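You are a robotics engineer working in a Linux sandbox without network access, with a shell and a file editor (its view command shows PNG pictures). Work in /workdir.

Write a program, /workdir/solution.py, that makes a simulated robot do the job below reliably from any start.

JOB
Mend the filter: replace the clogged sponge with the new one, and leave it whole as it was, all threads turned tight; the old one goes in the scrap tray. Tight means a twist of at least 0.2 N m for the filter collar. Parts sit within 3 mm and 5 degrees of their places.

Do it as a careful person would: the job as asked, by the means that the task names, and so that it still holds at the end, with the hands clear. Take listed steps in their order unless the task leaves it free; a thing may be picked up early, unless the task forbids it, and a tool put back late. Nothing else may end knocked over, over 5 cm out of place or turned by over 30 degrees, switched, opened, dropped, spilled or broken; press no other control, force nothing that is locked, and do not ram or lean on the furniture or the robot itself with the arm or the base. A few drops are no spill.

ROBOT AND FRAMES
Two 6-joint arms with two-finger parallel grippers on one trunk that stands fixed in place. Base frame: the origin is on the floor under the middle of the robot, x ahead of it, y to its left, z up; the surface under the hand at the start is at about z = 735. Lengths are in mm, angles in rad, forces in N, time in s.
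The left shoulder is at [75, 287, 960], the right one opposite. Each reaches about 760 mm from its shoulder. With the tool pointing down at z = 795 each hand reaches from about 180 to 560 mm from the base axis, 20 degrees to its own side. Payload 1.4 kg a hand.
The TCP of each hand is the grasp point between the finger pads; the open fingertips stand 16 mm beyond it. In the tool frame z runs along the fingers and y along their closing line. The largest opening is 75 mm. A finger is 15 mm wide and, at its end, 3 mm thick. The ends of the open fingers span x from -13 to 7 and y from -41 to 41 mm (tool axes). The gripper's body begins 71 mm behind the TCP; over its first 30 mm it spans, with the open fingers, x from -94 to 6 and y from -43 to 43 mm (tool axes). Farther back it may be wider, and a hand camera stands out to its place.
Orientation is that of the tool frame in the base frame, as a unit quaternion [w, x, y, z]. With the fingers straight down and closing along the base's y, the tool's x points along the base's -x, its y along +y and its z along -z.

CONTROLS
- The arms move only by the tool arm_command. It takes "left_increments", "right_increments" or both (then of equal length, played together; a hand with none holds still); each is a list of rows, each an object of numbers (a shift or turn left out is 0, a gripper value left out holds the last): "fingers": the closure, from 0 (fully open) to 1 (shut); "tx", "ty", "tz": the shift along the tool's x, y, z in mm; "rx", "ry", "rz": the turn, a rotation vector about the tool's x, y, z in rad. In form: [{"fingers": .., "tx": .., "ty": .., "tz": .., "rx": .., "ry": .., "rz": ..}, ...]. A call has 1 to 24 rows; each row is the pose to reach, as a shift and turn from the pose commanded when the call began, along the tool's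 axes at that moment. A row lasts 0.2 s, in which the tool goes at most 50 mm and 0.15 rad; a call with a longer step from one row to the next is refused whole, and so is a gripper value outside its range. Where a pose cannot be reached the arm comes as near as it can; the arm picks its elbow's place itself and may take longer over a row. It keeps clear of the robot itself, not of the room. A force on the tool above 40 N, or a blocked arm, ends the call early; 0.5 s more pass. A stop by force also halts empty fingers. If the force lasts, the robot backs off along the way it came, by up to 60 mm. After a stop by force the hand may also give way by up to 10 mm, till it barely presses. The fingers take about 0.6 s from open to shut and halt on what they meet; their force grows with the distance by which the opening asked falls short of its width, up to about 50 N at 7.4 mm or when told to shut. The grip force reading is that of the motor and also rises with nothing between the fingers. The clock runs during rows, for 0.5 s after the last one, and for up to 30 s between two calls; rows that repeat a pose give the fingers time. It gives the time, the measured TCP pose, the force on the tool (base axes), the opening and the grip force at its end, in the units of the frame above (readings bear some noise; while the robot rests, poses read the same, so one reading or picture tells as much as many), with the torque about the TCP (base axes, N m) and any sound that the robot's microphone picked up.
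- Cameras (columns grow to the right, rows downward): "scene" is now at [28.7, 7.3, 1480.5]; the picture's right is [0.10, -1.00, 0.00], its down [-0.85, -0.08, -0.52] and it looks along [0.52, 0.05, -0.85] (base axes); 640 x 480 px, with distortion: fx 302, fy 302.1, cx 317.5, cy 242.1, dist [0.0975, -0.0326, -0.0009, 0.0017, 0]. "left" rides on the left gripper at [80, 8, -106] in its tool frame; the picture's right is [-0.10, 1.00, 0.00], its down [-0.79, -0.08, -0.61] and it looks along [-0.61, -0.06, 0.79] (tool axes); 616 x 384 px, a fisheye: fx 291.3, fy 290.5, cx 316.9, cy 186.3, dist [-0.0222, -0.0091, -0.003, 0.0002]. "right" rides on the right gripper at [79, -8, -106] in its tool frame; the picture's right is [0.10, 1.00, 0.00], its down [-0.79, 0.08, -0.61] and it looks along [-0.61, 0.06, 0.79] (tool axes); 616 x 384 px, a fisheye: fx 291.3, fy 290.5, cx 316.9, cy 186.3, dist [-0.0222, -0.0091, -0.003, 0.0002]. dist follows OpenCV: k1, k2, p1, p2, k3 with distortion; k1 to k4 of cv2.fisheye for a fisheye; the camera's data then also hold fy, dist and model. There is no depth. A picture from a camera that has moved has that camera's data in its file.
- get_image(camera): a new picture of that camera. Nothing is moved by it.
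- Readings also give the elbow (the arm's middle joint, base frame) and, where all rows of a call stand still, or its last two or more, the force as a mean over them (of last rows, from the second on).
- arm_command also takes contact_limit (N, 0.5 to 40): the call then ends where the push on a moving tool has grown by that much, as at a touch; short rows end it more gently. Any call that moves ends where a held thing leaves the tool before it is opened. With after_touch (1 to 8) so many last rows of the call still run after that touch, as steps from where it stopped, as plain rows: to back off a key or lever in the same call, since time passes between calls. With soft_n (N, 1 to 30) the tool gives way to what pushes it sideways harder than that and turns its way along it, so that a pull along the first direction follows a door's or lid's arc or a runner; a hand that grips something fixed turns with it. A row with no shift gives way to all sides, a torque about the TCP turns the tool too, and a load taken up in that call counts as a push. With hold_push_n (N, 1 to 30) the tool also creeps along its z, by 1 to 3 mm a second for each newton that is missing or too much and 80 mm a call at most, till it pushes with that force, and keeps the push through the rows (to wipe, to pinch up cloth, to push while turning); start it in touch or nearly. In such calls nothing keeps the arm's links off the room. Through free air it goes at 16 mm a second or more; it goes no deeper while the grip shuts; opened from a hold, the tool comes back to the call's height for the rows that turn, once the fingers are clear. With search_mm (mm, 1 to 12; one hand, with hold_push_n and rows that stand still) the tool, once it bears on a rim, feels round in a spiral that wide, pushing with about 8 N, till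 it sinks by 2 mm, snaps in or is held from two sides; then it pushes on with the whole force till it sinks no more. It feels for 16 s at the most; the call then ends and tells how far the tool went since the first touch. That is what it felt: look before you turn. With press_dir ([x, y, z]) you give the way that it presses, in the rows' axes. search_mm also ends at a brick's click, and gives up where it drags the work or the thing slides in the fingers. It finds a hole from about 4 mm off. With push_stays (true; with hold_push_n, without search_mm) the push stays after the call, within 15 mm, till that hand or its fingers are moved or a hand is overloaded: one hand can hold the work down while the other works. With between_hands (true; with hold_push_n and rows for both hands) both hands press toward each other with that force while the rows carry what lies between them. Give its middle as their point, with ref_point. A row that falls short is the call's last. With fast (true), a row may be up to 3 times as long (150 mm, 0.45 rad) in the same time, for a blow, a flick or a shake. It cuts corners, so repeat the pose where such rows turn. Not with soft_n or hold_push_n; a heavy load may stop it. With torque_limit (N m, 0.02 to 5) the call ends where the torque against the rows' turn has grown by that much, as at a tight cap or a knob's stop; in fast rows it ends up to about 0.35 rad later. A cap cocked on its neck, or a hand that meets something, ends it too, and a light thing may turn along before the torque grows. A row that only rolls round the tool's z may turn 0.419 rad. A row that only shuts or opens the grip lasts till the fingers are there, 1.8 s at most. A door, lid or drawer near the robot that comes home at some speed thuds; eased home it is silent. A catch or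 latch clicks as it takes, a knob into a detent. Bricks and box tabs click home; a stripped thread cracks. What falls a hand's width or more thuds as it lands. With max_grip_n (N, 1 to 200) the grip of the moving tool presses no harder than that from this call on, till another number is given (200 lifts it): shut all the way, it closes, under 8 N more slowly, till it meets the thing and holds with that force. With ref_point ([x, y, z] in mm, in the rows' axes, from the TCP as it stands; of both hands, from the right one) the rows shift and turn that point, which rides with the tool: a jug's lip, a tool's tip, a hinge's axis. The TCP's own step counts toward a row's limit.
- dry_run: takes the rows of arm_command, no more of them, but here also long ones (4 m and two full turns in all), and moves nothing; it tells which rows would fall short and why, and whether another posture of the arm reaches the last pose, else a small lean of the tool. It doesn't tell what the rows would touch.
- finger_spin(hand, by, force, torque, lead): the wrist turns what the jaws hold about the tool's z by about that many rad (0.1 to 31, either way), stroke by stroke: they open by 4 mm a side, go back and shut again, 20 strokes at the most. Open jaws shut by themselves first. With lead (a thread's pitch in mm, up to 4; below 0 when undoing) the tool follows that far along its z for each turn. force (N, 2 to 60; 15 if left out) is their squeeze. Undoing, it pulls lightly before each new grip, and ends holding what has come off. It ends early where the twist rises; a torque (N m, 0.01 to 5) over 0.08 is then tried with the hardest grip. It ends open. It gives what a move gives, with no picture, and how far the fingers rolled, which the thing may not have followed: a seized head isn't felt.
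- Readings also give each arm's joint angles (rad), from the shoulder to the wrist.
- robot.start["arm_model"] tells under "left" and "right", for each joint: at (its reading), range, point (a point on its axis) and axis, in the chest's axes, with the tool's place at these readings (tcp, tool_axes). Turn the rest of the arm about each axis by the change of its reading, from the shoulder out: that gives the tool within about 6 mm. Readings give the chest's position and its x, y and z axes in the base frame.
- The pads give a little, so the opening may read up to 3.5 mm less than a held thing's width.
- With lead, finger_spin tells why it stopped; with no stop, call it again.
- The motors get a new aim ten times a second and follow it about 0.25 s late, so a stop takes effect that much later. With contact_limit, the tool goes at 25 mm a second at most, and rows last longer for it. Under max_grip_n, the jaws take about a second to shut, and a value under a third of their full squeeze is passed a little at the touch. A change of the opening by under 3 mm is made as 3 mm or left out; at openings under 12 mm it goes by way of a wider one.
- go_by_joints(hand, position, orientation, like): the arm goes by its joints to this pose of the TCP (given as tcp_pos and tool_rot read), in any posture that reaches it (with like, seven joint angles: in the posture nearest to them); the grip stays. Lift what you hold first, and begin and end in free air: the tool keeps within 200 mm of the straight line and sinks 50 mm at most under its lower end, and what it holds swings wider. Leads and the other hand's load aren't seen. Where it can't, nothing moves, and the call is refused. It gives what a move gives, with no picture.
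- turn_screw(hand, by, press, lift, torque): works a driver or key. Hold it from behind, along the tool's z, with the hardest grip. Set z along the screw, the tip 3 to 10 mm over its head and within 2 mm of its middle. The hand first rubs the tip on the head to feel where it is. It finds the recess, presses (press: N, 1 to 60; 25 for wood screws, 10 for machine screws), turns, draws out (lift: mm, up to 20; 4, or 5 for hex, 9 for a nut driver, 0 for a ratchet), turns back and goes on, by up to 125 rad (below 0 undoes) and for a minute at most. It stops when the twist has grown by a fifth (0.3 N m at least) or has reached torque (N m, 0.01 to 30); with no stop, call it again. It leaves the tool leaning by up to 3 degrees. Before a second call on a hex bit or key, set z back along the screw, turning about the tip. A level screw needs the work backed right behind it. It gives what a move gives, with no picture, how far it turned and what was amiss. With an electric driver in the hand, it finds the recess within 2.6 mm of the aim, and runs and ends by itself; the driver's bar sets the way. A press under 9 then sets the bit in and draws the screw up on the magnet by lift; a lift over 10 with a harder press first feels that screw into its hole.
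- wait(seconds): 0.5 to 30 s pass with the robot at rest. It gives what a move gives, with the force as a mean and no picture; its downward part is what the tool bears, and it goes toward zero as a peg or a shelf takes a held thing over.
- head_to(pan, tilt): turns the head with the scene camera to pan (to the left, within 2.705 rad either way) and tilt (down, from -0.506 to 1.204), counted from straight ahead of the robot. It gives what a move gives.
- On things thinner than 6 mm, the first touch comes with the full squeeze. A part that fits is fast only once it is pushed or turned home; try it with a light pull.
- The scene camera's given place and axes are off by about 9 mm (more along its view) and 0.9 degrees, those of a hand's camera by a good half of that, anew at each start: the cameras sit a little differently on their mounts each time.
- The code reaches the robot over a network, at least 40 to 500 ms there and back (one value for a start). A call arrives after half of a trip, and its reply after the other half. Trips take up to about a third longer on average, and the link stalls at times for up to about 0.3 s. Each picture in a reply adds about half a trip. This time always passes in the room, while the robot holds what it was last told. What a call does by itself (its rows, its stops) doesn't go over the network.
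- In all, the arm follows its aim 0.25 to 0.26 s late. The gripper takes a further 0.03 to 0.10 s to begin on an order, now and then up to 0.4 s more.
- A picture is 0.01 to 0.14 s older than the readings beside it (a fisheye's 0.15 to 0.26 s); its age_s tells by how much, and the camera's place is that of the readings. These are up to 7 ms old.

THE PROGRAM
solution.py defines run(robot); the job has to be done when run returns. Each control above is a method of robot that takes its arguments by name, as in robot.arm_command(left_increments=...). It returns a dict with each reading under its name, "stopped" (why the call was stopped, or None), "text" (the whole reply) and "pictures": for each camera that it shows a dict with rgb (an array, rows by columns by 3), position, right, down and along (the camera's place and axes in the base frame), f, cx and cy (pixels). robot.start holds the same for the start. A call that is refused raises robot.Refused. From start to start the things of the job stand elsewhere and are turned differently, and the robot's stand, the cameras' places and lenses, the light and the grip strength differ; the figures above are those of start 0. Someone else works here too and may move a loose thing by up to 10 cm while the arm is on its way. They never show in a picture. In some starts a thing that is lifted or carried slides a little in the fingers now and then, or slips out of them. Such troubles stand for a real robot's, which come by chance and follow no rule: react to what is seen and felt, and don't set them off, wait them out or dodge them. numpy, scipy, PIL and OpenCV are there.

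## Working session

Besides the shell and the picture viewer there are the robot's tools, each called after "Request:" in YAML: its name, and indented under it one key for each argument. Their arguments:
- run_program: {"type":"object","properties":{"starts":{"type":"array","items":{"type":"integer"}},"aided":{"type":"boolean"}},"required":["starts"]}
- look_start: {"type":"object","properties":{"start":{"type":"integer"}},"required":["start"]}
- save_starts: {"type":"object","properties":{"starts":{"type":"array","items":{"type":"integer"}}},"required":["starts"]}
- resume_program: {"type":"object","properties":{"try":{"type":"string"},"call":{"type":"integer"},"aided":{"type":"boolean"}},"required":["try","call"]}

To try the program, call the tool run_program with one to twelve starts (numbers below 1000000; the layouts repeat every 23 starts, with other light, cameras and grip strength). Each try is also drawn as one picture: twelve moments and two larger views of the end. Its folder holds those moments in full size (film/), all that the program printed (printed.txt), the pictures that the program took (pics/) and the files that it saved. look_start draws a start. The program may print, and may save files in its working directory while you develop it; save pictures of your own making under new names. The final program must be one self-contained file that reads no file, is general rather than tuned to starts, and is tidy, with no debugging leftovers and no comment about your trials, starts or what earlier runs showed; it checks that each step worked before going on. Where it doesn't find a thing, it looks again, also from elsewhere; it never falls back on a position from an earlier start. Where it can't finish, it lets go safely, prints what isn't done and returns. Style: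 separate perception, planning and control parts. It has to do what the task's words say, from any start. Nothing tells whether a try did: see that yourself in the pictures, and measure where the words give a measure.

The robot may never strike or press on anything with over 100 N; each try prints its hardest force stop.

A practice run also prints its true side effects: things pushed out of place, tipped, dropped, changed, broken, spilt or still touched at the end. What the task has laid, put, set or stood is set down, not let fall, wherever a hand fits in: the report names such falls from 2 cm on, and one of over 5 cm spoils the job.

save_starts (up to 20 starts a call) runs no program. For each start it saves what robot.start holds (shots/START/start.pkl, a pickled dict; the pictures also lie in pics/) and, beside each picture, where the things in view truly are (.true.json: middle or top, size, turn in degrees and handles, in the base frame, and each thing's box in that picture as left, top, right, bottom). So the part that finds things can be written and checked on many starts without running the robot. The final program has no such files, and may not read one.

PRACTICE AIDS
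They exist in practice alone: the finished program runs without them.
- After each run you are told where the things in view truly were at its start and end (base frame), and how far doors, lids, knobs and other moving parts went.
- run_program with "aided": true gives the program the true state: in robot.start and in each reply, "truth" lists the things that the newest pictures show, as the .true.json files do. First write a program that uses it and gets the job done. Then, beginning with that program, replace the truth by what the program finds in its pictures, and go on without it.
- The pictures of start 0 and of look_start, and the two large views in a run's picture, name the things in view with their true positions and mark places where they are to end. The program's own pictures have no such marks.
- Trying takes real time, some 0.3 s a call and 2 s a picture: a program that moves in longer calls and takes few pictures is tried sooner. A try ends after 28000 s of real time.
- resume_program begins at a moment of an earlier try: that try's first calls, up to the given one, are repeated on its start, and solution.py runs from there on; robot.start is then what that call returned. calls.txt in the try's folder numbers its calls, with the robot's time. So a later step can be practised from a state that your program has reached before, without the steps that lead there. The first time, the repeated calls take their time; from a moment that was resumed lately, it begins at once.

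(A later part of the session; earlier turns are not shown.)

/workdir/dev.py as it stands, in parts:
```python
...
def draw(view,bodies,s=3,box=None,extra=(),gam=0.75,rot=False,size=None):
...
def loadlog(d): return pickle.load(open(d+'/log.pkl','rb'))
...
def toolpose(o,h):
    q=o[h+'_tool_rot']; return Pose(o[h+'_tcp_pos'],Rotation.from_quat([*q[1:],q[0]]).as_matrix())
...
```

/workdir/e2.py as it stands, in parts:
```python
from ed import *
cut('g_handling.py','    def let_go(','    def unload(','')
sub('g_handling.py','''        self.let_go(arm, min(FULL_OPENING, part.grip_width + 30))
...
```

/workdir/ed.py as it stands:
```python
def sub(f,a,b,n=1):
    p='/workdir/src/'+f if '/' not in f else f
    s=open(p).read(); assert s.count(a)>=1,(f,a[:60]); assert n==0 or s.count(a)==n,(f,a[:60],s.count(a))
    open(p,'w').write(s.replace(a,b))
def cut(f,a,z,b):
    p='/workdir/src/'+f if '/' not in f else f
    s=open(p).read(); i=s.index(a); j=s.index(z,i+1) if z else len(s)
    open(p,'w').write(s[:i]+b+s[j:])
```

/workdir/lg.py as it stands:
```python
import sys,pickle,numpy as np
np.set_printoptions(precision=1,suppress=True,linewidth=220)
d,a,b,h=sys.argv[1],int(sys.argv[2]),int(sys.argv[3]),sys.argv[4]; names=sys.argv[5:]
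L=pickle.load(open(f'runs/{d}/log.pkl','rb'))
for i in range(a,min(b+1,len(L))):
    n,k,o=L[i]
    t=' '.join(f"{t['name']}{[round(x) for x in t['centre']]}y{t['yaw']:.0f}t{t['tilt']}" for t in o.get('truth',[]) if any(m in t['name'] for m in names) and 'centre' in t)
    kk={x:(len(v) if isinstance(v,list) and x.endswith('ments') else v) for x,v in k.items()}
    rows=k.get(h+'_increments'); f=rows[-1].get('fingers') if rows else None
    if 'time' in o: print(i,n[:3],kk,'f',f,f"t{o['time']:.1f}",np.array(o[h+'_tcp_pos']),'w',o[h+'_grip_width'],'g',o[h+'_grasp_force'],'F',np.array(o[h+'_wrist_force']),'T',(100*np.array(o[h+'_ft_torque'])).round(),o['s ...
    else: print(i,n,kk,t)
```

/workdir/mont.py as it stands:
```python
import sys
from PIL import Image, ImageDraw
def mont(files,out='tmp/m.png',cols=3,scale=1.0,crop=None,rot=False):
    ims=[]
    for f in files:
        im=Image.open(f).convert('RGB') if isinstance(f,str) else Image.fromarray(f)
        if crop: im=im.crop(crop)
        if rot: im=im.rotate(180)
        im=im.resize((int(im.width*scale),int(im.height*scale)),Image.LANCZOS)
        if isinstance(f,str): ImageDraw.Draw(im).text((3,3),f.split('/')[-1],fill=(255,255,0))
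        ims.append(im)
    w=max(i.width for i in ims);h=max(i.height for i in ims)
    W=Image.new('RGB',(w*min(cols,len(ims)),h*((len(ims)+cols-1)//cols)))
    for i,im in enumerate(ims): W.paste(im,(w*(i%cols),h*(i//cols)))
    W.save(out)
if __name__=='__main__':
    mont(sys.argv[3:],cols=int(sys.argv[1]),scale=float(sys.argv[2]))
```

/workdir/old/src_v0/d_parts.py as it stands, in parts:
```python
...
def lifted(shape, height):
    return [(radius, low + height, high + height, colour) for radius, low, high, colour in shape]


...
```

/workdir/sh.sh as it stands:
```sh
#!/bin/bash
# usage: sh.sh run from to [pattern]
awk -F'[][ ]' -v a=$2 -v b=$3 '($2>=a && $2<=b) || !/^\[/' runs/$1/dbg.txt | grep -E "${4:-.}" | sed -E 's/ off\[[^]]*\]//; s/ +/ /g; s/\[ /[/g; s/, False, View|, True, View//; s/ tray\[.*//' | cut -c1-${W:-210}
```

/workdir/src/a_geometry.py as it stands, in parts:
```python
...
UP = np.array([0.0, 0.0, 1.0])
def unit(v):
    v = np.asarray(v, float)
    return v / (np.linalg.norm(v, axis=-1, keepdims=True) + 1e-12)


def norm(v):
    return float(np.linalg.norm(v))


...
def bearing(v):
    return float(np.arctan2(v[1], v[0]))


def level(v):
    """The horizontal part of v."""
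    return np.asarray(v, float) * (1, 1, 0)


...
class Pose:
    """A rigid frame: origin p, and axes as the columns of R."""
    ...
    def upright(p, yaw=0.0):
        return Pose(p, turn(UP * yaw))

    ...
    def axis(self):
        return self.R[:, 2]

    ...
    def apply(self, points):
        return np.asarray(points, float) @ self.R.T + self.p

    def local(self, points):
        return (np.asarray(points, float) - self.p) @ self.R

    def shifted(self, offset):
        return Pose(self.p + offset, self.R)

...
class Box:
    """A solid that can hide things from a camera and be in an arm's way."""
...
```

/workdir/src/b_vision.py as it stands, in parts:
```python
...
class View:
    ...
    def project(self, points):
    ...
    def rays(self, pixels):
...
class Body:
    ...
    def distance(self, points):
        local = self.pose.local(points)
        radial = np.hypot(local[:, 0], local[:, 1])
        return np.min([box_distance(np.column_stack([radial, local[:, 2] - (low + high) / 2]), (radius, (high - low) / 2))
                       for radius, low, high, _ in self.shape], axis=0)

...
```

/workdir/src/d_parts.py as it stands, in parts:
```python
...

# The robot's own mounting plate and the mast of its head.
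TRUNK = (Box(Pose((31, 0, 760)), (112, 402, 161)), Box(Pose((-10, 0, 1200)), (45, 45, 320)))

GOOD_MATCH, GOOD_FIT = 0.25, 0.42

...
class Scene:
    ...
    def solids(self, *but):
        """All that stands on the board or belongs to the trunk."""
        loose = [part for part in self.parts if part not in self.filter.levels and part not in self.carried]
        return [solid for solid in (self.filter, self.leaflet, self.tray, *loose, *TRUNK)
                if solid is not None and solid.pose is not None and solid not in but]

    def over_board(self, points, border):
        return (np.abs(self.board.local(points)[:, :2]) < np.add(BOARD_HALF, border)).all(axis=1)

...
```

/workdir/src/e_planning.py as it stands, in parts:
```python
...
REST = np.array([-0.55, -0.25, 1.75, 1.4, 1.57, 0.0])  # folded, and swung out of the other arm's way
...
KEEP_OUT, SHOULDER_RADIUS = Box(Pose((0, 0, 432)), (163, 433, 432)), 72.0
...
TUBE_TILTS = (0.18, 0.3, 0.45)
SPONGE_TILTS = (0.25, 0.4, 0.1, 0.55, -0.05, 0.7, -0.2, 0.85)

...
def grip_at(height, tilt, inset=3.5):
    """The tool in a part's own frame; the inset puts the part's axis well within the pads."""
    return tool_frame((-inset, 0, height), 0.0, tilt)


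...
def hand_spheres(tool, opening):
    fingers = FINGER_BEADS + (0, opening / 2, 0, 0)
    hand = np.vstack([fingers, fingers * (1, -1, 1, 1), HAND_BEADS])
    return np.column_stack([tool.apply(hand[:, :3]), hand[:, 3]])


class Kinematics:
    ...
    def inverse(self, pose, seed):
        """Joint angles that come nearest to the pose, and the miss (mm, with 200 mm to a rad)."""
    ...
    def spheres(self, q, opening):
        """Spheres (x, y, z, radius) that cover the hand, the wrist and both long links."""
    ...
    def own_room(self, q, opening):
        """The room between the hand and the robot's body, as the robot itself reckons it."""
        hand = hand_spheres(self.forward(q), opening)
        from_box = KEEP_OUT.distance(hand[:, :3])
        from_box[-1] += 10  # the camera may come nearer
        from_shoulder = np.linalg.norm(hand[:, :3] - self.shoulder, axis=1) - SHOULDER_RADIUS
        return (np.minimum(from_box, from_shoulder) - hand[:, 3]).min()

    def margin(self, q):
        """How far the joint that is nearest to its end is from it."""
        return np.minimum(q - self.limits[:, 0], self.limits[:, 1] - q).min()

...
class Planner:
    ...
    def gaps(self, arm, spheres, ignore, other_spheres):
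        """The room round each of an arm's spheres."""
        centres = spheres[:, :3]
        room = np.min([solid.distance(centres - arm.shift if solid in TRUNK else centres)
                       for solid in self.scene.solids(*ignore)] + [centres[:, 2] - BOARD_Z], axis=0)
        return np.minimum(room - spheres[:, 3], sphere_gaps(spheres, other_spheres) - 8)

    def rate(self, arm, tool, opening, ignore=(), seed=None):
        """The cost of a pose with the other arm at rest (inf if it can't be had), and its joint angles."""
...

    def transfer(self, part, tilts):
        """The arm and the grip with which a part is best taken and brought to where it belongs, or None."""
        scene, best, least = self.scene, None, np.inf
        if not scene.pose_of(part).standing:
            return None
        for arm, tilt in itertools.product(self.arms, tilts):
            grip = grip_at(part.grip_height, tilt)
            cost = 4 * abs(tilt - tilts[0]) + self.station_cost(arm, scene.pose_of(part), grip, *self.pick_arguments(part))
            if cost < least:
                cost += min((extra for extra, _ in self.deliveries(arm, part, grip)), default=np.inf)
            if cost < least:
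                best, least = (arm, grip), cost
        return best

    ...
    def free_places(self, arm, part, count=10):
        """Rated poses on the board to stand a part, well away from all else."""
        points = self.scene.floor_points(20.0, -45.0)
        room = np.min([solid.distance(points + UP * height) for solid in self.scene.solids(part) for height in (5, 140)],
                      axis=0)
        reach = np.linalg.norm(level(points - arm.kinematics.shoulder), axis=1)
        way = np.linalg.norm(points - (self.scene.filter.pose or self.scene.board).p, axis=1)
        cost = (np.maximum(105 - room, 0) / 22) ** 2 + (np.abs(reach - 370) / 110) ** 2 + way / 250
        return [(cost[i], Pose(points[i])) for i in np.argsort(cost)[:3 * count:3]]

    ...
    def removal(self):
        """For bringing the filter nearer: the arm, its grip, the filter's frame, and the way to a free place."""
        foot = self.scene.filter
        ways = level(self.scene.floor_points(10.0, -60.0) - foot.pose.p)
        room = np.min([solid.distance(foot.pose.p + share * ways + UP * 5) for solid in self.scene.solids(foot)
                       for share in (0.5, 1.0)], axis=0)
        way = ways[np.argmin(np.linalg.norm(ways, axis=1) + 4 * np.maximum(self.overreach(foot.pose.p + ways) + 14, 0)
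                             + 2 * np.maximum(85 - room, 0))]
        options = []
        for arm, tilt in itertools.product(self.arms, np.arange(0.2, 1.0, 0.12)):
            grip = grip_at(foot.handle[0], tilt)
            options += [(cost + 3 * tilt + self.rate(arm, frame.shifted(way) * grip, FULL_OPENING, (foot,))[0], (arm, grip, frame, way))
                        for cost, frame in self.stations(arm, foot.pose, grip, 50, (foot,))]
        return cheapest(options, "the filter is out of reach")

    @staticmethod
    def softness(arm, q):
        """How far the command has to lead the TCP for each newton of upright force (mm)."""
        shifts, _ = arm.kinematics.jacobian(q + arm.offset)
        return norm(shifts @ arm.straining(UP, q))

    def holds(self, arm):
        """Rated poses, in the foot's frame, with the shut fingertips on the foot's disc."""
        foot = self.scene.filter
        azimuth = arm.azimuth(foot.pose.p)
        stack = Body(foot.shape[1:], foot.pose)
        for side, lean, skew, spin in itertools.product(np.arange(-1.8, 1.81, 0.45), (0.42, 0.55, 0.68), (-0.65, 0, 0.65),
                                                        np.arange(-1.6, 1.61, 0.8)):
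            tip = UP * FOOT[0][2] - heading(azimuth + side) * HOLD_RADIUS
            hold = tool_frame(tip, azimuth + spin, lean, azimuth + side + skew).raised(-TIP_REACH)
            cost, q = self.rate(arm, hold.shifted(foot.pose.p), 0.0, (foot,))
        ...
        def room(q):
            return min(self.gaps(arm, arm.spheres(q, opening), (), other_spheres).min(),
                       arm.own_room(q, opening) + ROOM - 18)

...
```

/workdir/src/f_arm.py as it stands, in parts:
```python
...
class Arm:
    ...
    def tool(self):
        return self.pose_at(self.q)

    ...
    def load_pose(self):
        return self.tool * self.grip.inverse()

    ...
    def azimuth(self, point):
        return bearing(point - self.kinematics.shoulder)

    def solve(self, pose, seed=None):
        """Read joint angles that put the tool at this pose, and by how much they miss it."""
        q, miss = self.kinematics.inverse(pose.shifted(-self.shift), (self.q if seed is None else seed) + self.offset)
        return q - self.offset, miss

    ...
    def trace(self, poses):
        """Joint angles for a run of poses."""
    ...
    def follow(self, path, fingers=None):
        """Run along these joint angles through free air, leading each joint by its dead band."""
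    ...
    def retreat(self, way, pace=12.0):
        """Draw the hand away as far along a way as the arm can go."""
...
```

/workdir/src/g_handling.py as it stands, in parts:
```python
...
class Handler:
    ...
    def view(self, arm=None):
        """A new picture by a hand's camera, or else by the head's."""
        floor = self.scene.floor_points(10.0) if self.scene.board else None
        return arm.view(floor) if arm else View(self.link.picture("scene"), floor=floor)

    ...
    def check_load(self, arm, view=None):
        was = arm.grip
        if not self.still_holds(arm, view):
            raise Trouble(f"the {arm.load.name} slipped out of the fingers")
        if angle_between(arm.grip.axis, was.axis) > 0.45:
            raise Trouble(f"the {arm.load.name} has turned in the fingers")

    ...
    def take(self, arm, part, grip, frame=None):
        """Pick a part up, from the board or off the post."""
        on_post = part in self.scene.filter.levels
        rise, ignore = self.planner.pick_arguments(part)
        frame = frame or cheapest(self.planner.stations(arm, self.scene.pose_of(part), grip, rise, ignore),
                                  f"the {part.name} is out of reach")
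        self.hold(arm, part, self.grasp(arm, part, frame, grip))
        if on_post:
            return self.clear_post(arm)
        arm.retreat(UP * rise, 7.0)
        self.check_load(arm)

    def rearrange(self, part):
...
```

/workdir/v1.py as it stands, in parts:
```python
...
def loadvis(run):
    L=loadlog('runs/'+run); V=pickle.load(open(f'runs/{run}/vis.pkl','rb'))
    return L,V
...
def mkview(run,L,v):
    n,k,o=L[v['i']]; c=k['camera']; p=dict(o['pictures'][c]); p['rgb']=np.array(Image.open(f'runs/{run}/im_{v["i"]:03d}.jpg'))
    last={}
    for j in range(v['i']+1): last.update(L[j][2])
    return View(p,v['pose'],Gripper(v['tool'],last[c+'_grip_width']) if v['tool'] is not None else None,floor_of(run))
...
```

```bash
cd /workdir && ./py mont.py 3 0.75 runs/025_start97/im_{173,193,225,229,232,235}.jpg; ./py lg.py 025_start97 223 232 right | cut -c1-170; W=200 ./sh.sh 025_start97 232 250 | cut -c1-160
```

```text
223 get_image {'camera': 'right'} 
224 arm {'right_increments': 19} f 0.0 t510.5 [ 162.3 -454.6  826.3] w 74.9 g 0.0 F [-0.3 -0.4 -0.5] T [0. 1. 0.]  
225 get_image {'camera': 'right'} 
226 arm {'right_increments': 6} f None t512.7 [ 158.6 -450.8  790.2] w 74.9 g 0.1 F [-0.3  0.4  0.8] T [6. 3. 3.]  
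227 arm {'right_increments': 8} f None t515.0 [ 160.1 -452.   778.3] w 74.9 g 0.1 F [1.7 2.  0.7] T [ 1.  4. -5.]  
228 arm {'right_increments': 8} f None t517.2 [ 161.2 -452.5  776.2] w 74.9 g 0.1 F [0.7 0.2 0.5] T [ 2.  6. -2.]  
229 get_image {'camera': 'right'} 
230 arm {'right_increments': 2, 'max_grip_n': 2.0} f 0.2666666666666667 t519.8 [ 161.3 -452.5  776.3] w 53.1 g 1.4 F [0.2 0.2 0.3] T [-1.  6. -1.] stopped in row 2 (right
231 arm {'right_increments': 11} f None t523.2 [ 162.1 -452.5  832. ] w 53.8 g 0.1 F [ 1.1 -0.4 -0.3] T [ 0. -3. -1.]  
232 get_image {'camera': 'right'} 
[232 523s] held new sponge w 53.8 None rel[-60. -253. 80.3] true[-67. -285. 25.] new[174,-483,769]y87t0
[232 523s] thread_on(right, [241.9 -197.1 783.7]/[0. 0.], 106, 35.00)
[235 532s] = sight(right, filter, 24.00) ok Body([252.4 -194.8 745.4]/[-0.6 -0.2] m0.88 q0.87) -> [241.9 -197.1 745.1] sh[8.6 0.9] foot[241,-198,805]y-129t0
[235 532s] held new sponge w 53.1 None rel[-13.7 -2.4 172.6] true[-67. -285. 25.] new[174,-483,769]y87t0
[235 532s] TROUBLE in thread_on : the new sponge slipped out of the fingers
[235 532s] free_hands()
[235 532s] park(right)
[235 532s] set_down(right, [270.7 -379.6 744. ]/[0. 0.])
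[237 538s] held new sponge w 53.1 None rel[25.1 -181.2 61.6] true[-67. -285. 25.] new[174,-483,769]y87t0
[237 538s] TROUBLE in set_down : the new sponge slipped out of the fingers
[237 538s] recover()
[239 540s] held new sponge w 53.1 None rel[25.1 -181.2 61.8] true[-67. -285. 25.] new[174,-483,769]y87t0
[241 545s] retrieve(new sponge)
[241 545s] inspect(right, filter)
[243 549s] = sight(right, filter, 135.00) ok Body([243.4 -194.7 743.2]/[0.2 -0.2] m0.71 q0.85) -> [241.9 -197.1 743.5] sh[6.2 -1.5] foot[241,-198,805]y-129t0
[243 549s] level new sponge None m0.00 q0.14 [0.8 1.1 118.5] foot[241,-198,805]y-129t0 new[174,-483,769]y87t0
[243 549s] search(new sponge)
[245 552s] = spot(View, new sponge) True Body([185.4 -512.8 771. ]/[-23.6 52.2] m0.76 q0.58) -> [185. -512. 772.4]/[-23.6 52.2]
[245 552s] free_hands()
[245 552s] withdraw()
[246 552s] END foot[241,-198,805]y-129t0 new[174,-483,769]y87t0 collar[353,-294,752]y-124t0 tube[334,-73,786]y-99t0 clogged[454,-173,773]y171t0
```

View /workdir/tmp/m.png

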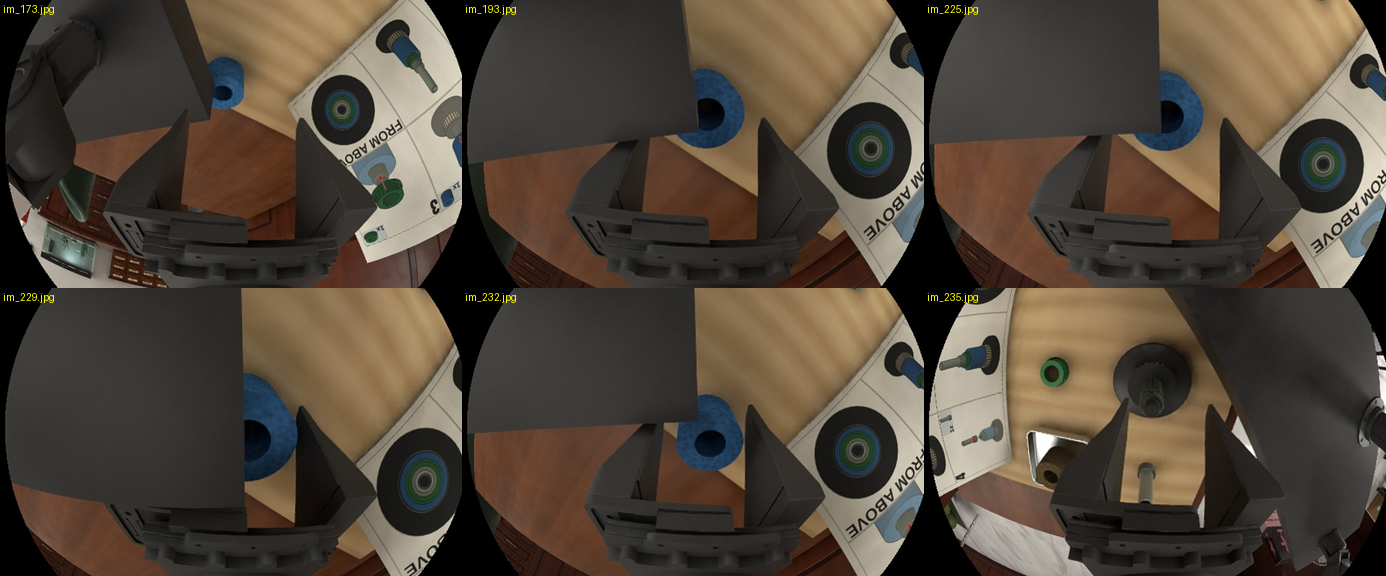

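```bash
cd /workdir && cat > /tmp/z.py <<'E'
import sys; sys.path.insert(0,'/workdir')
from v1 import *
run='025_start97'; L,V=loadvis(run); ims=[]
for i in (173,186,207,193,225,232):
    v=next(v for v in V if v['i']==i); view=mkview(run,L,v)
    e=[]
    for z in (790,820,850): e.append(view.project(np.vstack([np.linspace((143,-402,z),(143,-250,z),25),np.linspace((143,-402,z),(40,-402,z),18)])))
    ims.append(draw(view,[],box=(150,20,420,290),extra=e,size=460,gam=0.5)); print(i,view.pose.p)
mont(ims,cols=3)
E
./py /tmp/z.py
```

```text
173 [ 234.32 -282.89 1023.7 ]
186 [ 241.1  -304.04 1036.64]
207 [ 237.96 -281.29 1024.34]
193 [ 167.96 -401.41  949.49]
225 [ 174.63 -390.27  949.57]
232 [ 175.9  -389.21  956.02]
```

View /workdir/tmp/m.png

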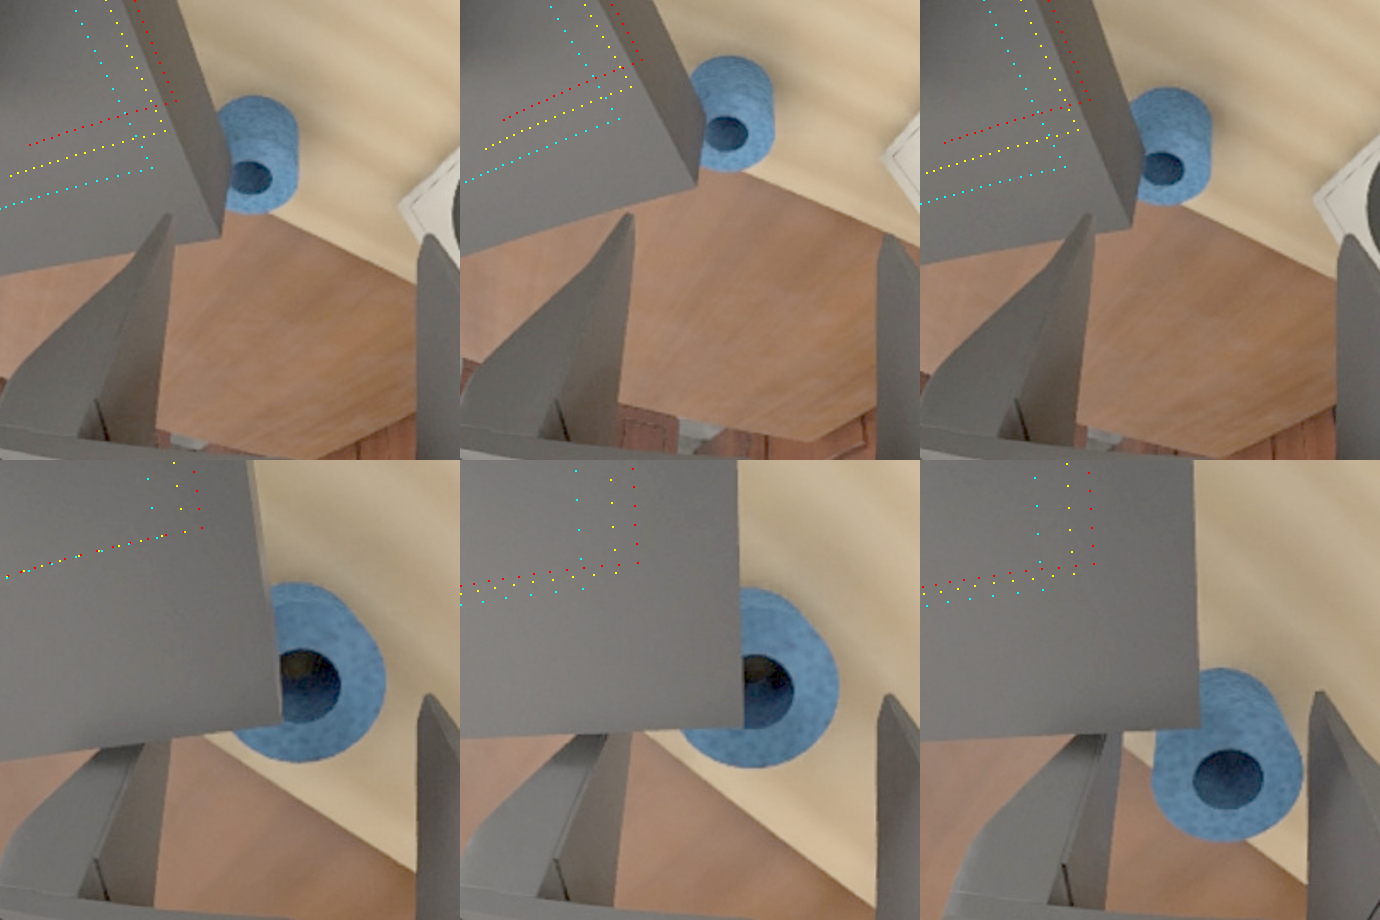

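```bash
cd /workdir && cat > /tmp/z.py <<'E'
import sys; sys.path.insert(0,'/workdir')
from v1 import *
run='025_start97'; L,V=loadvis(run)
top={173:(221,237),186:(237,184),207:(212,227),193:(279,263),225:(284,267),232:(279,267)}
bot={173:(232,172),186:(244,122),207:(224,162)}
sh={173:(2,-5.5),186:(2.5,-5),207:(4,-3),193:(3.4,-4.9),225:(16.1,5.9),232:(18.7,3.5)}
def ray(i,px):
    v=next(v for v in V if v['i']==i); view=mkview(run,L,v)
    return view.pose.p-(*sh[i],0),view.rays(np.array(px)/1.7037+(150,20))
A=np.zeros((3,3)); b=np.zeros(3)
for i,px in top.items():
    o,d=ray(i,px); M=np.eye(3)-np.outer(d,d); A+=M; b+=M@o
c=np.linalg.solve(A,b); print('top',c,[round(norm(np.cross(c-ray(i,px)[0],ray(i,px)[1])),1) for i,px in top.items()])
for i,px in bot.items():
    o,d=ray(i,px); t=np.dot((c-o)[:2],d[:2])/np.dot(d[:2],d[:2]); print('bottom',o+t*d)
E
./py /tmp/z.py; grep -rn "TRUNK" src/*.py old/src_1228c/d_parts.py | cut -c1-170; ls old
```

```text
top [ 159.9  -439.33  856.07] [2.4, 3.5, 0.5, 1.3, 1.5, 2.8]
bottom [ 162.36 -440.38  807.52]
bottom [ 162.01 -440.48  804.74]
bottom [ 160.37 -439.55  803.4 ]
src/d_parts.py:29:TRUNK = (Box(Pose((31, 0, 760)), (112, 402, 161)), Box(Pose((-10, 0, 1200)), (45, 45, 320)))
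src/d_parts.py:137:        return [solid for solid in (self.filter, self.leaflet, self.tray, *loose, *TRUNK)
src/e_planning.py:156:        room = np.min([solid.distance(centres - arm.shift if solid in TRUNK else centres)
old/src_1228c/d_parts.py:28:TRUNK = (Box(Pose((31, 0, 760)), (112, 402, 161)), Box(Pose((-10, 0, 1200)), (45, 45, 320)))
old/src_1228c/d_parts.py:136:        return [solid for solid in (self.filter, self.leaflet, self.tray, *loose, *TRUNK)
exp1.py
expbase.py
src_1228a
src_1228b
src_1228c
src_run024
src_run025
src_v0
```

```bash
cd /workdir && cat > /tmp/z2.py <<'E'
import sys; sys.path.insert(0,'/workdir')
from v1 import *
ims=[]
for run in ('025_start97','025_start98','025_start96'):
    L,V=loadvis(run); view=mkview(run,L,V[0]); e=[]
    for x,y,z in ((143,402,921),(163,433,864),(163,433,840)):
        e.append(view.project(np.vstack([np.linspace((x,-y,z),(x,y,z),60),np.linspace((x,-y,z),(-x,-y,z),18),np.linspace((x,y,z),(-x,y,z),18)])))
    ims.append(draw(view,[],box=(0,100,640,480),extra=e,s=1.05,gam=0.6))
mont(ims,out='tmp/n.png',cols=2)
E
./py /tmp/z2.py
```

```text
(no output)
```

View /workdir/tmp/n.png

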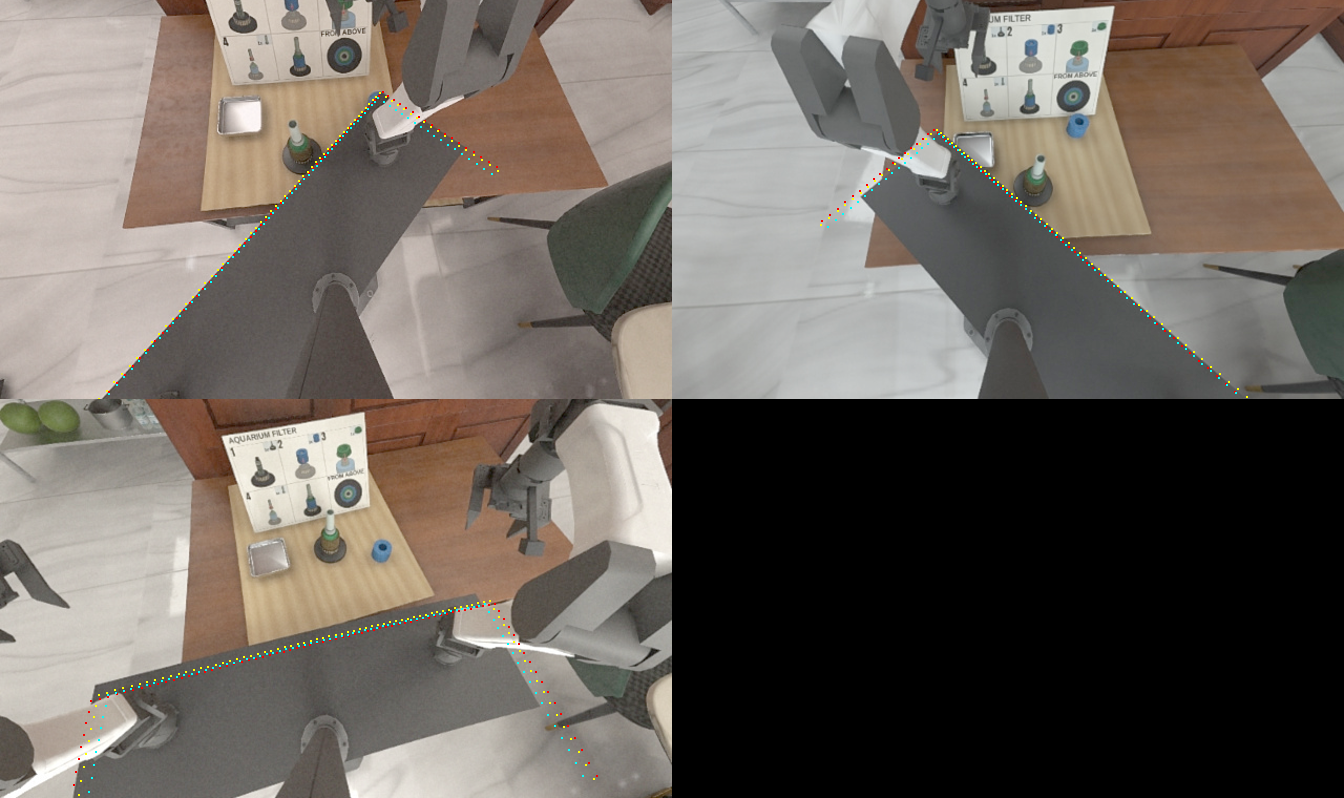

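```bash
cd /workdir && ./py - <<'E'
from ed import *
cut('d_parts.py',"# The robot's own mounting plate","GOOD_MATCH",'''# The plate that the arms are mounted on, which may overhang the board, and the mast of the head.
PLATE = Box(Pose((36, 0, 832)), (125, 437, 28))
TRUNK = (PLATE, Box(Pose((-10, 0, 1200)), (45, 45, 340)))

''')
E
cat > /tmp/z.py <<'E'
import sys; sys.path.insert(0,'/workdir')
from v1 import *
np.set_printoptions(precision=0,linewidth=220)
for run in ('025_start97','024_start74'):
    S=pickle.load(open(f'runs/{run}/snaps.pkl','rb')); job=pickle.loads(S['fit_new_sponge'][1]); arm=job.arms[1]; sp=job.scene.new_sponge
    p=np.array([169,-448,744.])+arm.shift; sp.pose=Pose(p); print(run,arm.shift,arm.offset*100)
    az=arm.azimuth(p); spins=np.arange(-0.8,1.21,0.2); print('az',round(az,2),spins*10)
    for tilt in (0.1,-0.05,-0.2,-0.3,-0.4,-0.5,-0.6):
        row=''
        for s in spins:
            t=Pose.upright(p,az+s)*grip_at(36,tilt); c,q=job.planner.rate(arm,t,75,(sp,))
            g=job.planner.gaps(arm,arm.spheres(q,75),(sp,),job.arms[0].spheres(REST,75)).min()
            row+=' %4.0f/%3.0f/%3.0f/%3.0f|'%(min(c,99),arm.own_room(q,75),g,100*arm.kinematics.margin(q))
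        print('%5.2f'%tilt,row)
E
./py /tmp/z.py
```

```text
025_start97 [ 2. -6.  0.] [-0.  1. -2.  2. -2. -1.]
az -0.95 [-8. -6. -4. -2. -0.  2.  4.  6.  8. 10. 12.]
 0.10    99/-11/-15/ 40|   99/ -3/ -7/ 40|   99/ -1/ -4/ 41|   99/ -0/ -2/ 41|   99/ -4/ -0/ 41|   99/ -5/ -2/ 41|   99/ -7/ -4/ 41|   99/ -8/ -6/ 40|   99/ -9/ -8/ 40|   99/-16/-12/ 39|   99/-26/-22/ 38|
-0.05    99/ -3/ -7/ 50|    9/  7/  4/ 52|    7/ 10/  6/ 54|    7/ 10/  8/ 55|    9/  7/  9/ 55|   10/  6/  8/ 55|   12/  4/  6/ 54|   14/  2/  5/ 52|   99/ -1/  3/ 50|   99/ -8/ -3/ 47|   99/-18/-14/ 44|
-0.20    99/ -2/ -1/ 61|    7/  6/  7/ 64|    1/ 14/ 16/ 67|    1/ 20/ 18/ 69|    1/ 19/ 19/ 69|    1/ 17/ 18/ 69|    2/ 13/ 17/ 67|    7/  6/ 15/ 65|   99/ -2/ 10/ 61|   99/-10/  1/ 57|   99/-17/ -7/ 52|
-0.30    99/ -4/  1/ 69|    8/  4/ 10/ 73|    2/ 13/ 18/ 76|    1/ 21/ 19/ 78|    0/ 26/ 19/ 78|    0/ 19/ 19/ 78|    1/ 12/ 19/ 76|    8/  5/ 19/ 73|   99/ -3/ 12/ 69|   99/-11/  3/ 64|   99/-18/ -5/ 58|
-0.40    99/ -5/  3/ 76|    9/  3/ 12/ 79|    3/ 11/ 19/ 76|    3/ 20/ 15/ 74|    1/ 25/ 19/ 73|    0/ 19/ 19/ 74|    3/ 11/ 19/ 76|   11/  4/ 16/ 79|   99/ -4/ 14/ 77|   99/-12/  5/ 71|   99/-19/ -3/ 64|
-0.50    99/ -6/  5/ 75|   10/  2/ 14/ 70|    6/ 10/ 14/ 67|    6/ 19/  9/ 64|    5/ 24/ 13/ 64|    3/ 18/ 16/ 64|    7/ 10/ 14/ 66|   15/  3/ 10/ 70|   99/ -5/ 10/ 74|   99/-13/  8/ 78|   99/-20/ -1/ 70|
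-0.60    99/ -7/  7/ 66|   99/  1/ 15/ 61|    9/  9/ 10/ 57|   10/ 18/  3/ 55|    9/ 24/  6/ 54|    6/ 17/  9/ 55|   11/ 10/  7/ 57|   99/  2/  5/ 61|   99/ -6/  4/ 66|   99/-14/ 10/ 72|   99/-21/  2/ 77|
024_start74 [6. 7. 0.] [-0.  1. -2.  2. -2. -1.]
az -0.89 [-8. -6. -4. -2. -0.  2.  4.  6.  8. 10. 12.]
 0.10    99/ -7/-12/ 40|   99/ -2/ -6/ 40|   99/  1/ -4/ 41|   99/ -1/ -2/ 41|   99/ -3/ -0/ 41|   99/ -4/ -2/ 41|   99/ -6/ -5/ 41|   99/ -8/ -7/ 40|   99/-10/ -9/ 39|   99/-18/-15/ 38|   99/-27/-25/ 37|
-0.05    99/  1/ -4/ 51|    7/  9/  5/ 53|    6/ 11/  7/ 54|    7/ 10/  8/ 55|    9/  8/  9/ 55|    9/  7/  7/ 55|   11/  5/  6/ 54|   14/  3/  4/ 52|   99/ -1/  2/ 49|   99/ -9/ -6/ 46|   99/-19/-17/ 43|
-0.20    99/  1/  1/ 62|    4/  9/ 10/ 65|    1/ 17/ 17/ 68|    1/ 21/ 18/ 69|    1/ 19/ 19/ 69|    1/ 18/ 18/ 68|    2/ 13/ 16/ 66|    7/  5/ 15/ 64|   99/ -3/  7/ 60|   99/-11/ -2/ 56|   99/-18/-10/ 50|
-0.30    99/ -0/  3/ 70|    4/  7/ 12/ 74|    1/ 16/ 19/ 76|    0/ 24/ 19/ 78|    0/ 26/ 19/ 78|    0/ 19/ 19/ 77|    2/ 12/ 19/ 75|    9/  4/ 18/ 72|   99/ -4/  9/ 67|   99/-12/  1/ 62|   99/-19/ -6/ 56|
-0.40    99/ -2/  6/ 78|    6/  6/ 14/ 79|    4/ 14/ 15/ 76|    2/ 23/ 16/ 75|    1/ 25/ 19/ 74|    0/ 18/ 19/ 75|    4/ 11/ 19/ 77|   12/  3/ 15/ 80|   99/ -5/ 11/ 75|   99/-13/  3/ 69|   99/-20/ -4/ 62|
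-0.50    99/ -3/  8/ 74|    8/  5/ 16/ 70|    7/ 13/  9/ 67|    5/ 22/ 10/ 65|    4/ 24/ 14/ 65|    3/ 17/ 16/ 66|    7/ 10/ 13/ 68|   99/  2/  9/ 72|   99/ -6/ 12/ 77|   99/-13/  5/ 76|   99/-20/ -2/ 68|
-0.60    99/ -4/ 10/ 65|   10/  4/ 17/ 60|   11/ 12/  4/ 57|    9/ 21/  5/ 55|    8/ 23/  7/ 55|    7/ 16/  9/ 56|   13/  9/  6/ 59|   99/  1/  3/ 63|   99/ -7/  6/ 68|   99/-14/  7/ 75|   99/-20/ -0/ 74|
```

```bash
cd /workdir && cat > /tmp/z.py <<'E'
import sys; sys.path.insert(0,'/workdir')
from v1 import *
np.set_printoptions(precision=0,linewidth=220)
for run,calls in (('025_start97',(174,179,181,182,187,224,226,227)),('024_start74',(187,189,190))):
    S=pickle.load(open(f'runs/{run}/snaps.pkl','rb')); job=pickle.loads(S['fit_new_sponge'][1]); arm=job.arms[1]; K=arm.kinematics; L=loadlog('runs/'+run)
    for c in calls:
        last={}
        for j in range(c+1): last.update(L[j][2])
        t=toolpose(last,'right'); q=K.inverse(t,np.array(last['right_joint angles'])[K.used])[0]
        hand=hand_spheres(t,75); fb=KEEP_OUT.distance(hand[:,:3])-hand[:,3]; fs=np.linalg.norm(hand[:,:3]-K.shoulder,axis=1)-SHOULDER_RADIUS-hand[:,3]
        print(run[-2:],c,'R' if 'as far as' in L[c][2]['text'] else '-',t.p,'tilt',np.degrees(t.axis[:2]),'yaw %.0f'%np.degrees(bearing(-t.R[:,0])),'box %.0f'%fb.min(),t.local(hand[fb.argmin(),:3]),'cam %.0f'%fb[-1],'sh %.0f'%fs.min(),t.local(hand[fs.argmin(),:3]),'camera at',hand[-1,:3])
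print(K.shoulder)
E
./py /tmp/z.py
```

```text
97 174 R [ 166. -456.  834.] tilt [-0.  9.] yaw -104 box 6 [  2. -39.  12.] cam 75 sh 66 [  86.   -0. -113.] camera at [ 186. -390.  958.]
97 179 - [ 158. -456.  829.] tilt [ 0. 10.] yaw -103 box 6 [  2. -39.  12.] cam 70 sh 60 [  86.   -0. -113.] camera at [ 178. -392.  955.]
97 181 R [ 158. -457.  827.] tilt [0. 9.] yaw -103 box 7 [  2. -39.  12.] cam 67 sh 59 [  86.   -0. -113.] camera at [ 177. -393.  952.]
97 182 R [ 159. -457.  826.] tilt [0. 9.] yaw -103 box 8 [  2. -39.  12.] cam 66 sh 59 [  86.   -0. -113.] camera at [ 178. -393.  951.]
97 187 R [ 165. -456.  836.] tilt [1. 9.] yaw -104 box 6 [  2. -39.  12.] cam 78 sh 66 [  86.   -0. -113.] camera at [ 184. -392.  962.]
97 224 - [ 162. -455.  826.] tilt [-0. 10.] yaw -97 box 9 [  2. -39.  12.] cam 67 sh 55 [  86.    0. -113.] camera at [ 173. -390.  952.]
97 226 - [ 159. -451.  790.] tilt [-0. 10.] yaw -98 box 5 [  2. -39.  12.] cam 31 sh 46 [  86.    0. -113.] camera at [ 170. -387.  916.]
97 227 - [ 160. -452.  778.] tilt [-0. 10.] yaw -98 box 6 [  2. -39.  12.] cam 19 sh 49 [  86.    0. -113.] camera at [ 172. -387.  904.]
74 187 - [ 161. -453.  827.] tilt [ 1. 10.] yaw -98 box 6 [  2. -39.  12.] cam 68 sh 53 [  86.    0. -113.] camera at [ 172. -389.  953.]
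74 189 R [ 160. -453.  819.] tilt [ 1. 10.] yaw -98 box 6 [  2. -39.  12.] cam 59 sh 50 [  86.    0. -113.] camera at [ 171. -389.  945.]
74 190 - [ 159. -451.  796.] tilt [ 1. 10.] yaw -98 box 5 [  2. -39.  12.] cam 36 sh 46 [  86.   -0. -113.] camera at [ 170. -387.  922.]
[  60. -300.  919.]
```

```bash
cd /workdir && ./py - <<'E'
from ed import *
sub('e_planning.py','0.7, -0.2, 0.85)','0.7, -0.2, 0.85, -0.32)')
sub('d_parts.py','''    def over_board(''','''    def room(self, points, *but):
        """How much room there is round a tall thing that stands at each of these points."""
        return np.min([solid.distance(points + UP * height) for solid in self.solids(*but) for height in (5, 80, 140)],
                      axis=0)

    def over_board(''')
sub('e_planning.py','''        room = np.min([solid.distance(points + UP * height) for solid in self.scene.solids(part) for height in (5, 140)],
                      axis=0)
''','''        room = self.scene.room(points, part)
''')
sub('e_planning.py','''        room = np.min([solid.distance(foot.pose.p + share * ways + UP * 5) for solid in self.scene.solids(foot)
                       for share in (0.5, 1.0)], axis=0)
''','''        room = np.min([self.scene.room(foot.pose.p + share * ways, foot) for share in (0.5, 1.0)], axis=0)
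''')
sub('e_planning.py','''    def transfer(self''','''    @staticmethod
    def way_out(arm):
        """The level shift that brings an arm's load out from under the plate, so that it can be lifted."""
        middle = PLATE.pose.local(arm.load_pose.apply(UP * arm.load.height / 2) - arm.shift)
        outside = level(middle - np.clip(middle, -PLATE.half, PLATE.half))
        return unit(outside) * max(arm.load.radius + 18 - norm(outside), 0)

    def transfer(self''')
sub('g_handling.py','''        arm.retreat(UP * rise, 7.0)
        self.check_load(arm)
''','''        way = self.planner.way_out(arm)
        if way.any():
            arm.follow(arm.trace(arm.tool.shifted(UP * 5 + share * way) for share in np.linspace(0, 1, 9)))
        arm.retreat(UP * rise, 7.0)
        self.check_load(arm)
''')
E
W=190 ./sh.sh 025_start107 262 275 | cut -c1-190; echo; W=210 ./sh.sh 025_start111 46 60; echo; W=190 ./sh.sh 025_start114 276 286
```

```text
[262 603s] = bear(list, [-0. -0. -21.]) l [346.5 101.6 853.7] F[-3.1 2.8 17.9] T[-30 -14 45] w37.9 g59.9 foot[363,93,805]y-146t0 collar[363,93,841]y-90t0 tube[279,-39,786]y-152t0
[268 615s] = sight(left, filter, 15.00) ok Body([343.4 95.3 744.1]/[-0.6 0.3] m0.88 q0.81) -> [342.3 95.9 744.1] sh[-24.2 6.5] foot[363,92,805]y-146t0
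[268 615s] level collar 88.80 m0.64 q0.61 [0.1 0.7 88.8] foot[363,92,805]y-146t0 collar[363,92,842]y-89t0
[269 618s] = settle([340.8 92.7 851.9]/[6.9 14.2], 1.80, 4.00) err [-0. -0.1 -1.4] 0.003
[270 620s] TROUBLE in clasp : the fingers missed the collar
[270 620s] recover()
[273 625s] fit_collar()
[273 625s] = strokes((left, right)) (left, [-3.5 0. 19. ]/[14.2 0. ], -2.38, 1.12)
[273 625s] inspect(left, filter)
[275 630s] = sight(left, filter, 135.00) ok Body([344.1 96.8 743.7]/[0.4 -0. ] m0.86 q0.83) -> [342.3 95.9 743.9] sh[-27.3 5.9] foot[366,96,805]y-137t0
[275 630s] = strokes(list) (left, [-3.5 0. 19. ]/[14.2 0. ], -2.38, 1.12)

[47 98s] = sight(right, filter, 24.00) ok Body([433.7 -16.7 744.5]/[0. 0.1] m0.77 q0.82) -> [435.3 -18.5 744.4] sh[13.8 -3. ] foot[428,-15,805]y-85t0
[51 107s] = settle([431.9 -19.3 924.4]/[16.4 4.2], 1.50) err [0.7 -0.4 -0.1] 0.004
[52 107s] = sight(right, filter, 6.00) ok Body([435. -17.7 743.9]/[-0.2 -0.1] m0.76 q0.79) -> [434.5 -18. 743.9] sh[13.8 -3. ] foot[428,-15,805]y-85t0
[53 109s] = clasp(right, lift tube) r [432.1 -18.8 924.5] F[-2. -0.3 1.2] T[1 9 7] w21.0 g51.6
[54 112s] two r [433. -18.5 927.8] F[0.4 0.4 -11.9] T[-3 4 1] w21.0 g52.0 l [434.4 20.5 774.9] F[-0.4 -0.2 16.8] T[-13 6 -7] w0.0 g36.6 foot[428,-15,805]y-85t0 tube[428,-14,895]y-85t0
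[58 117s] TROUBLE in pull_tube : the lift tube doesn't come off
[58 117s] recover()

[278 720s] = sight(right, filter, 15.00) ok Body([404.5 -57.2 744.4]/[0.6 0.6] m0.90 q0.80) -> [405.6 -56.3 744.3] sh[-19.1 -6.3] foot[408,-54,805]y-62t0
[278 720s] level collar 90.03 m0.74 q0.70 [-1.3 -0.4 90. ] foot[408,-54,805]y-62t0 collar[408,-54,842]y-80t0
[279 724s] = settle([408.1 -58.7 853.3]/[-11.8 11.5], 1.80, 4.00) err [-0.4 -1.6 -0.2] 0.008
[280 726s] = clasp(right, collar) r [410.6 -59.8 856. ] F[-0.7 -0.2 5.4] T[3 3 10] w38.0 g58.2
[281 729s] = bear(list, [-0. -0. -24.]) r [402.1 -63.3 852.1] F[2. 0.7 23.6] T[28 -35 19] w38.0 g58.7 foot[407,-52,805]y-69t0 collar[407,-52,840]y-135t0 tube[280,49,786]y-51t0
[282 731s] TEXT ['stopped in row 6 (right hand): the force on the tool passed its limit at 40 N (the readings are from after the stop); the commanded pose is now the measured one']
[282 731s] TROUBLE in bear : stopped in row 6 (right hand): the force on the tool passed its limit at 40 N (the readings are from after the stop); the commanded pose is now the measured one
[282 731s] recover()
[285 737s] fit_collar()
[285 737s] = strokes((left, right)) (right, [-3.5 0. 19. ]/[14.2 0. ], -1.14, 2.36)
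[285 737s] inspect(right, filter)
```

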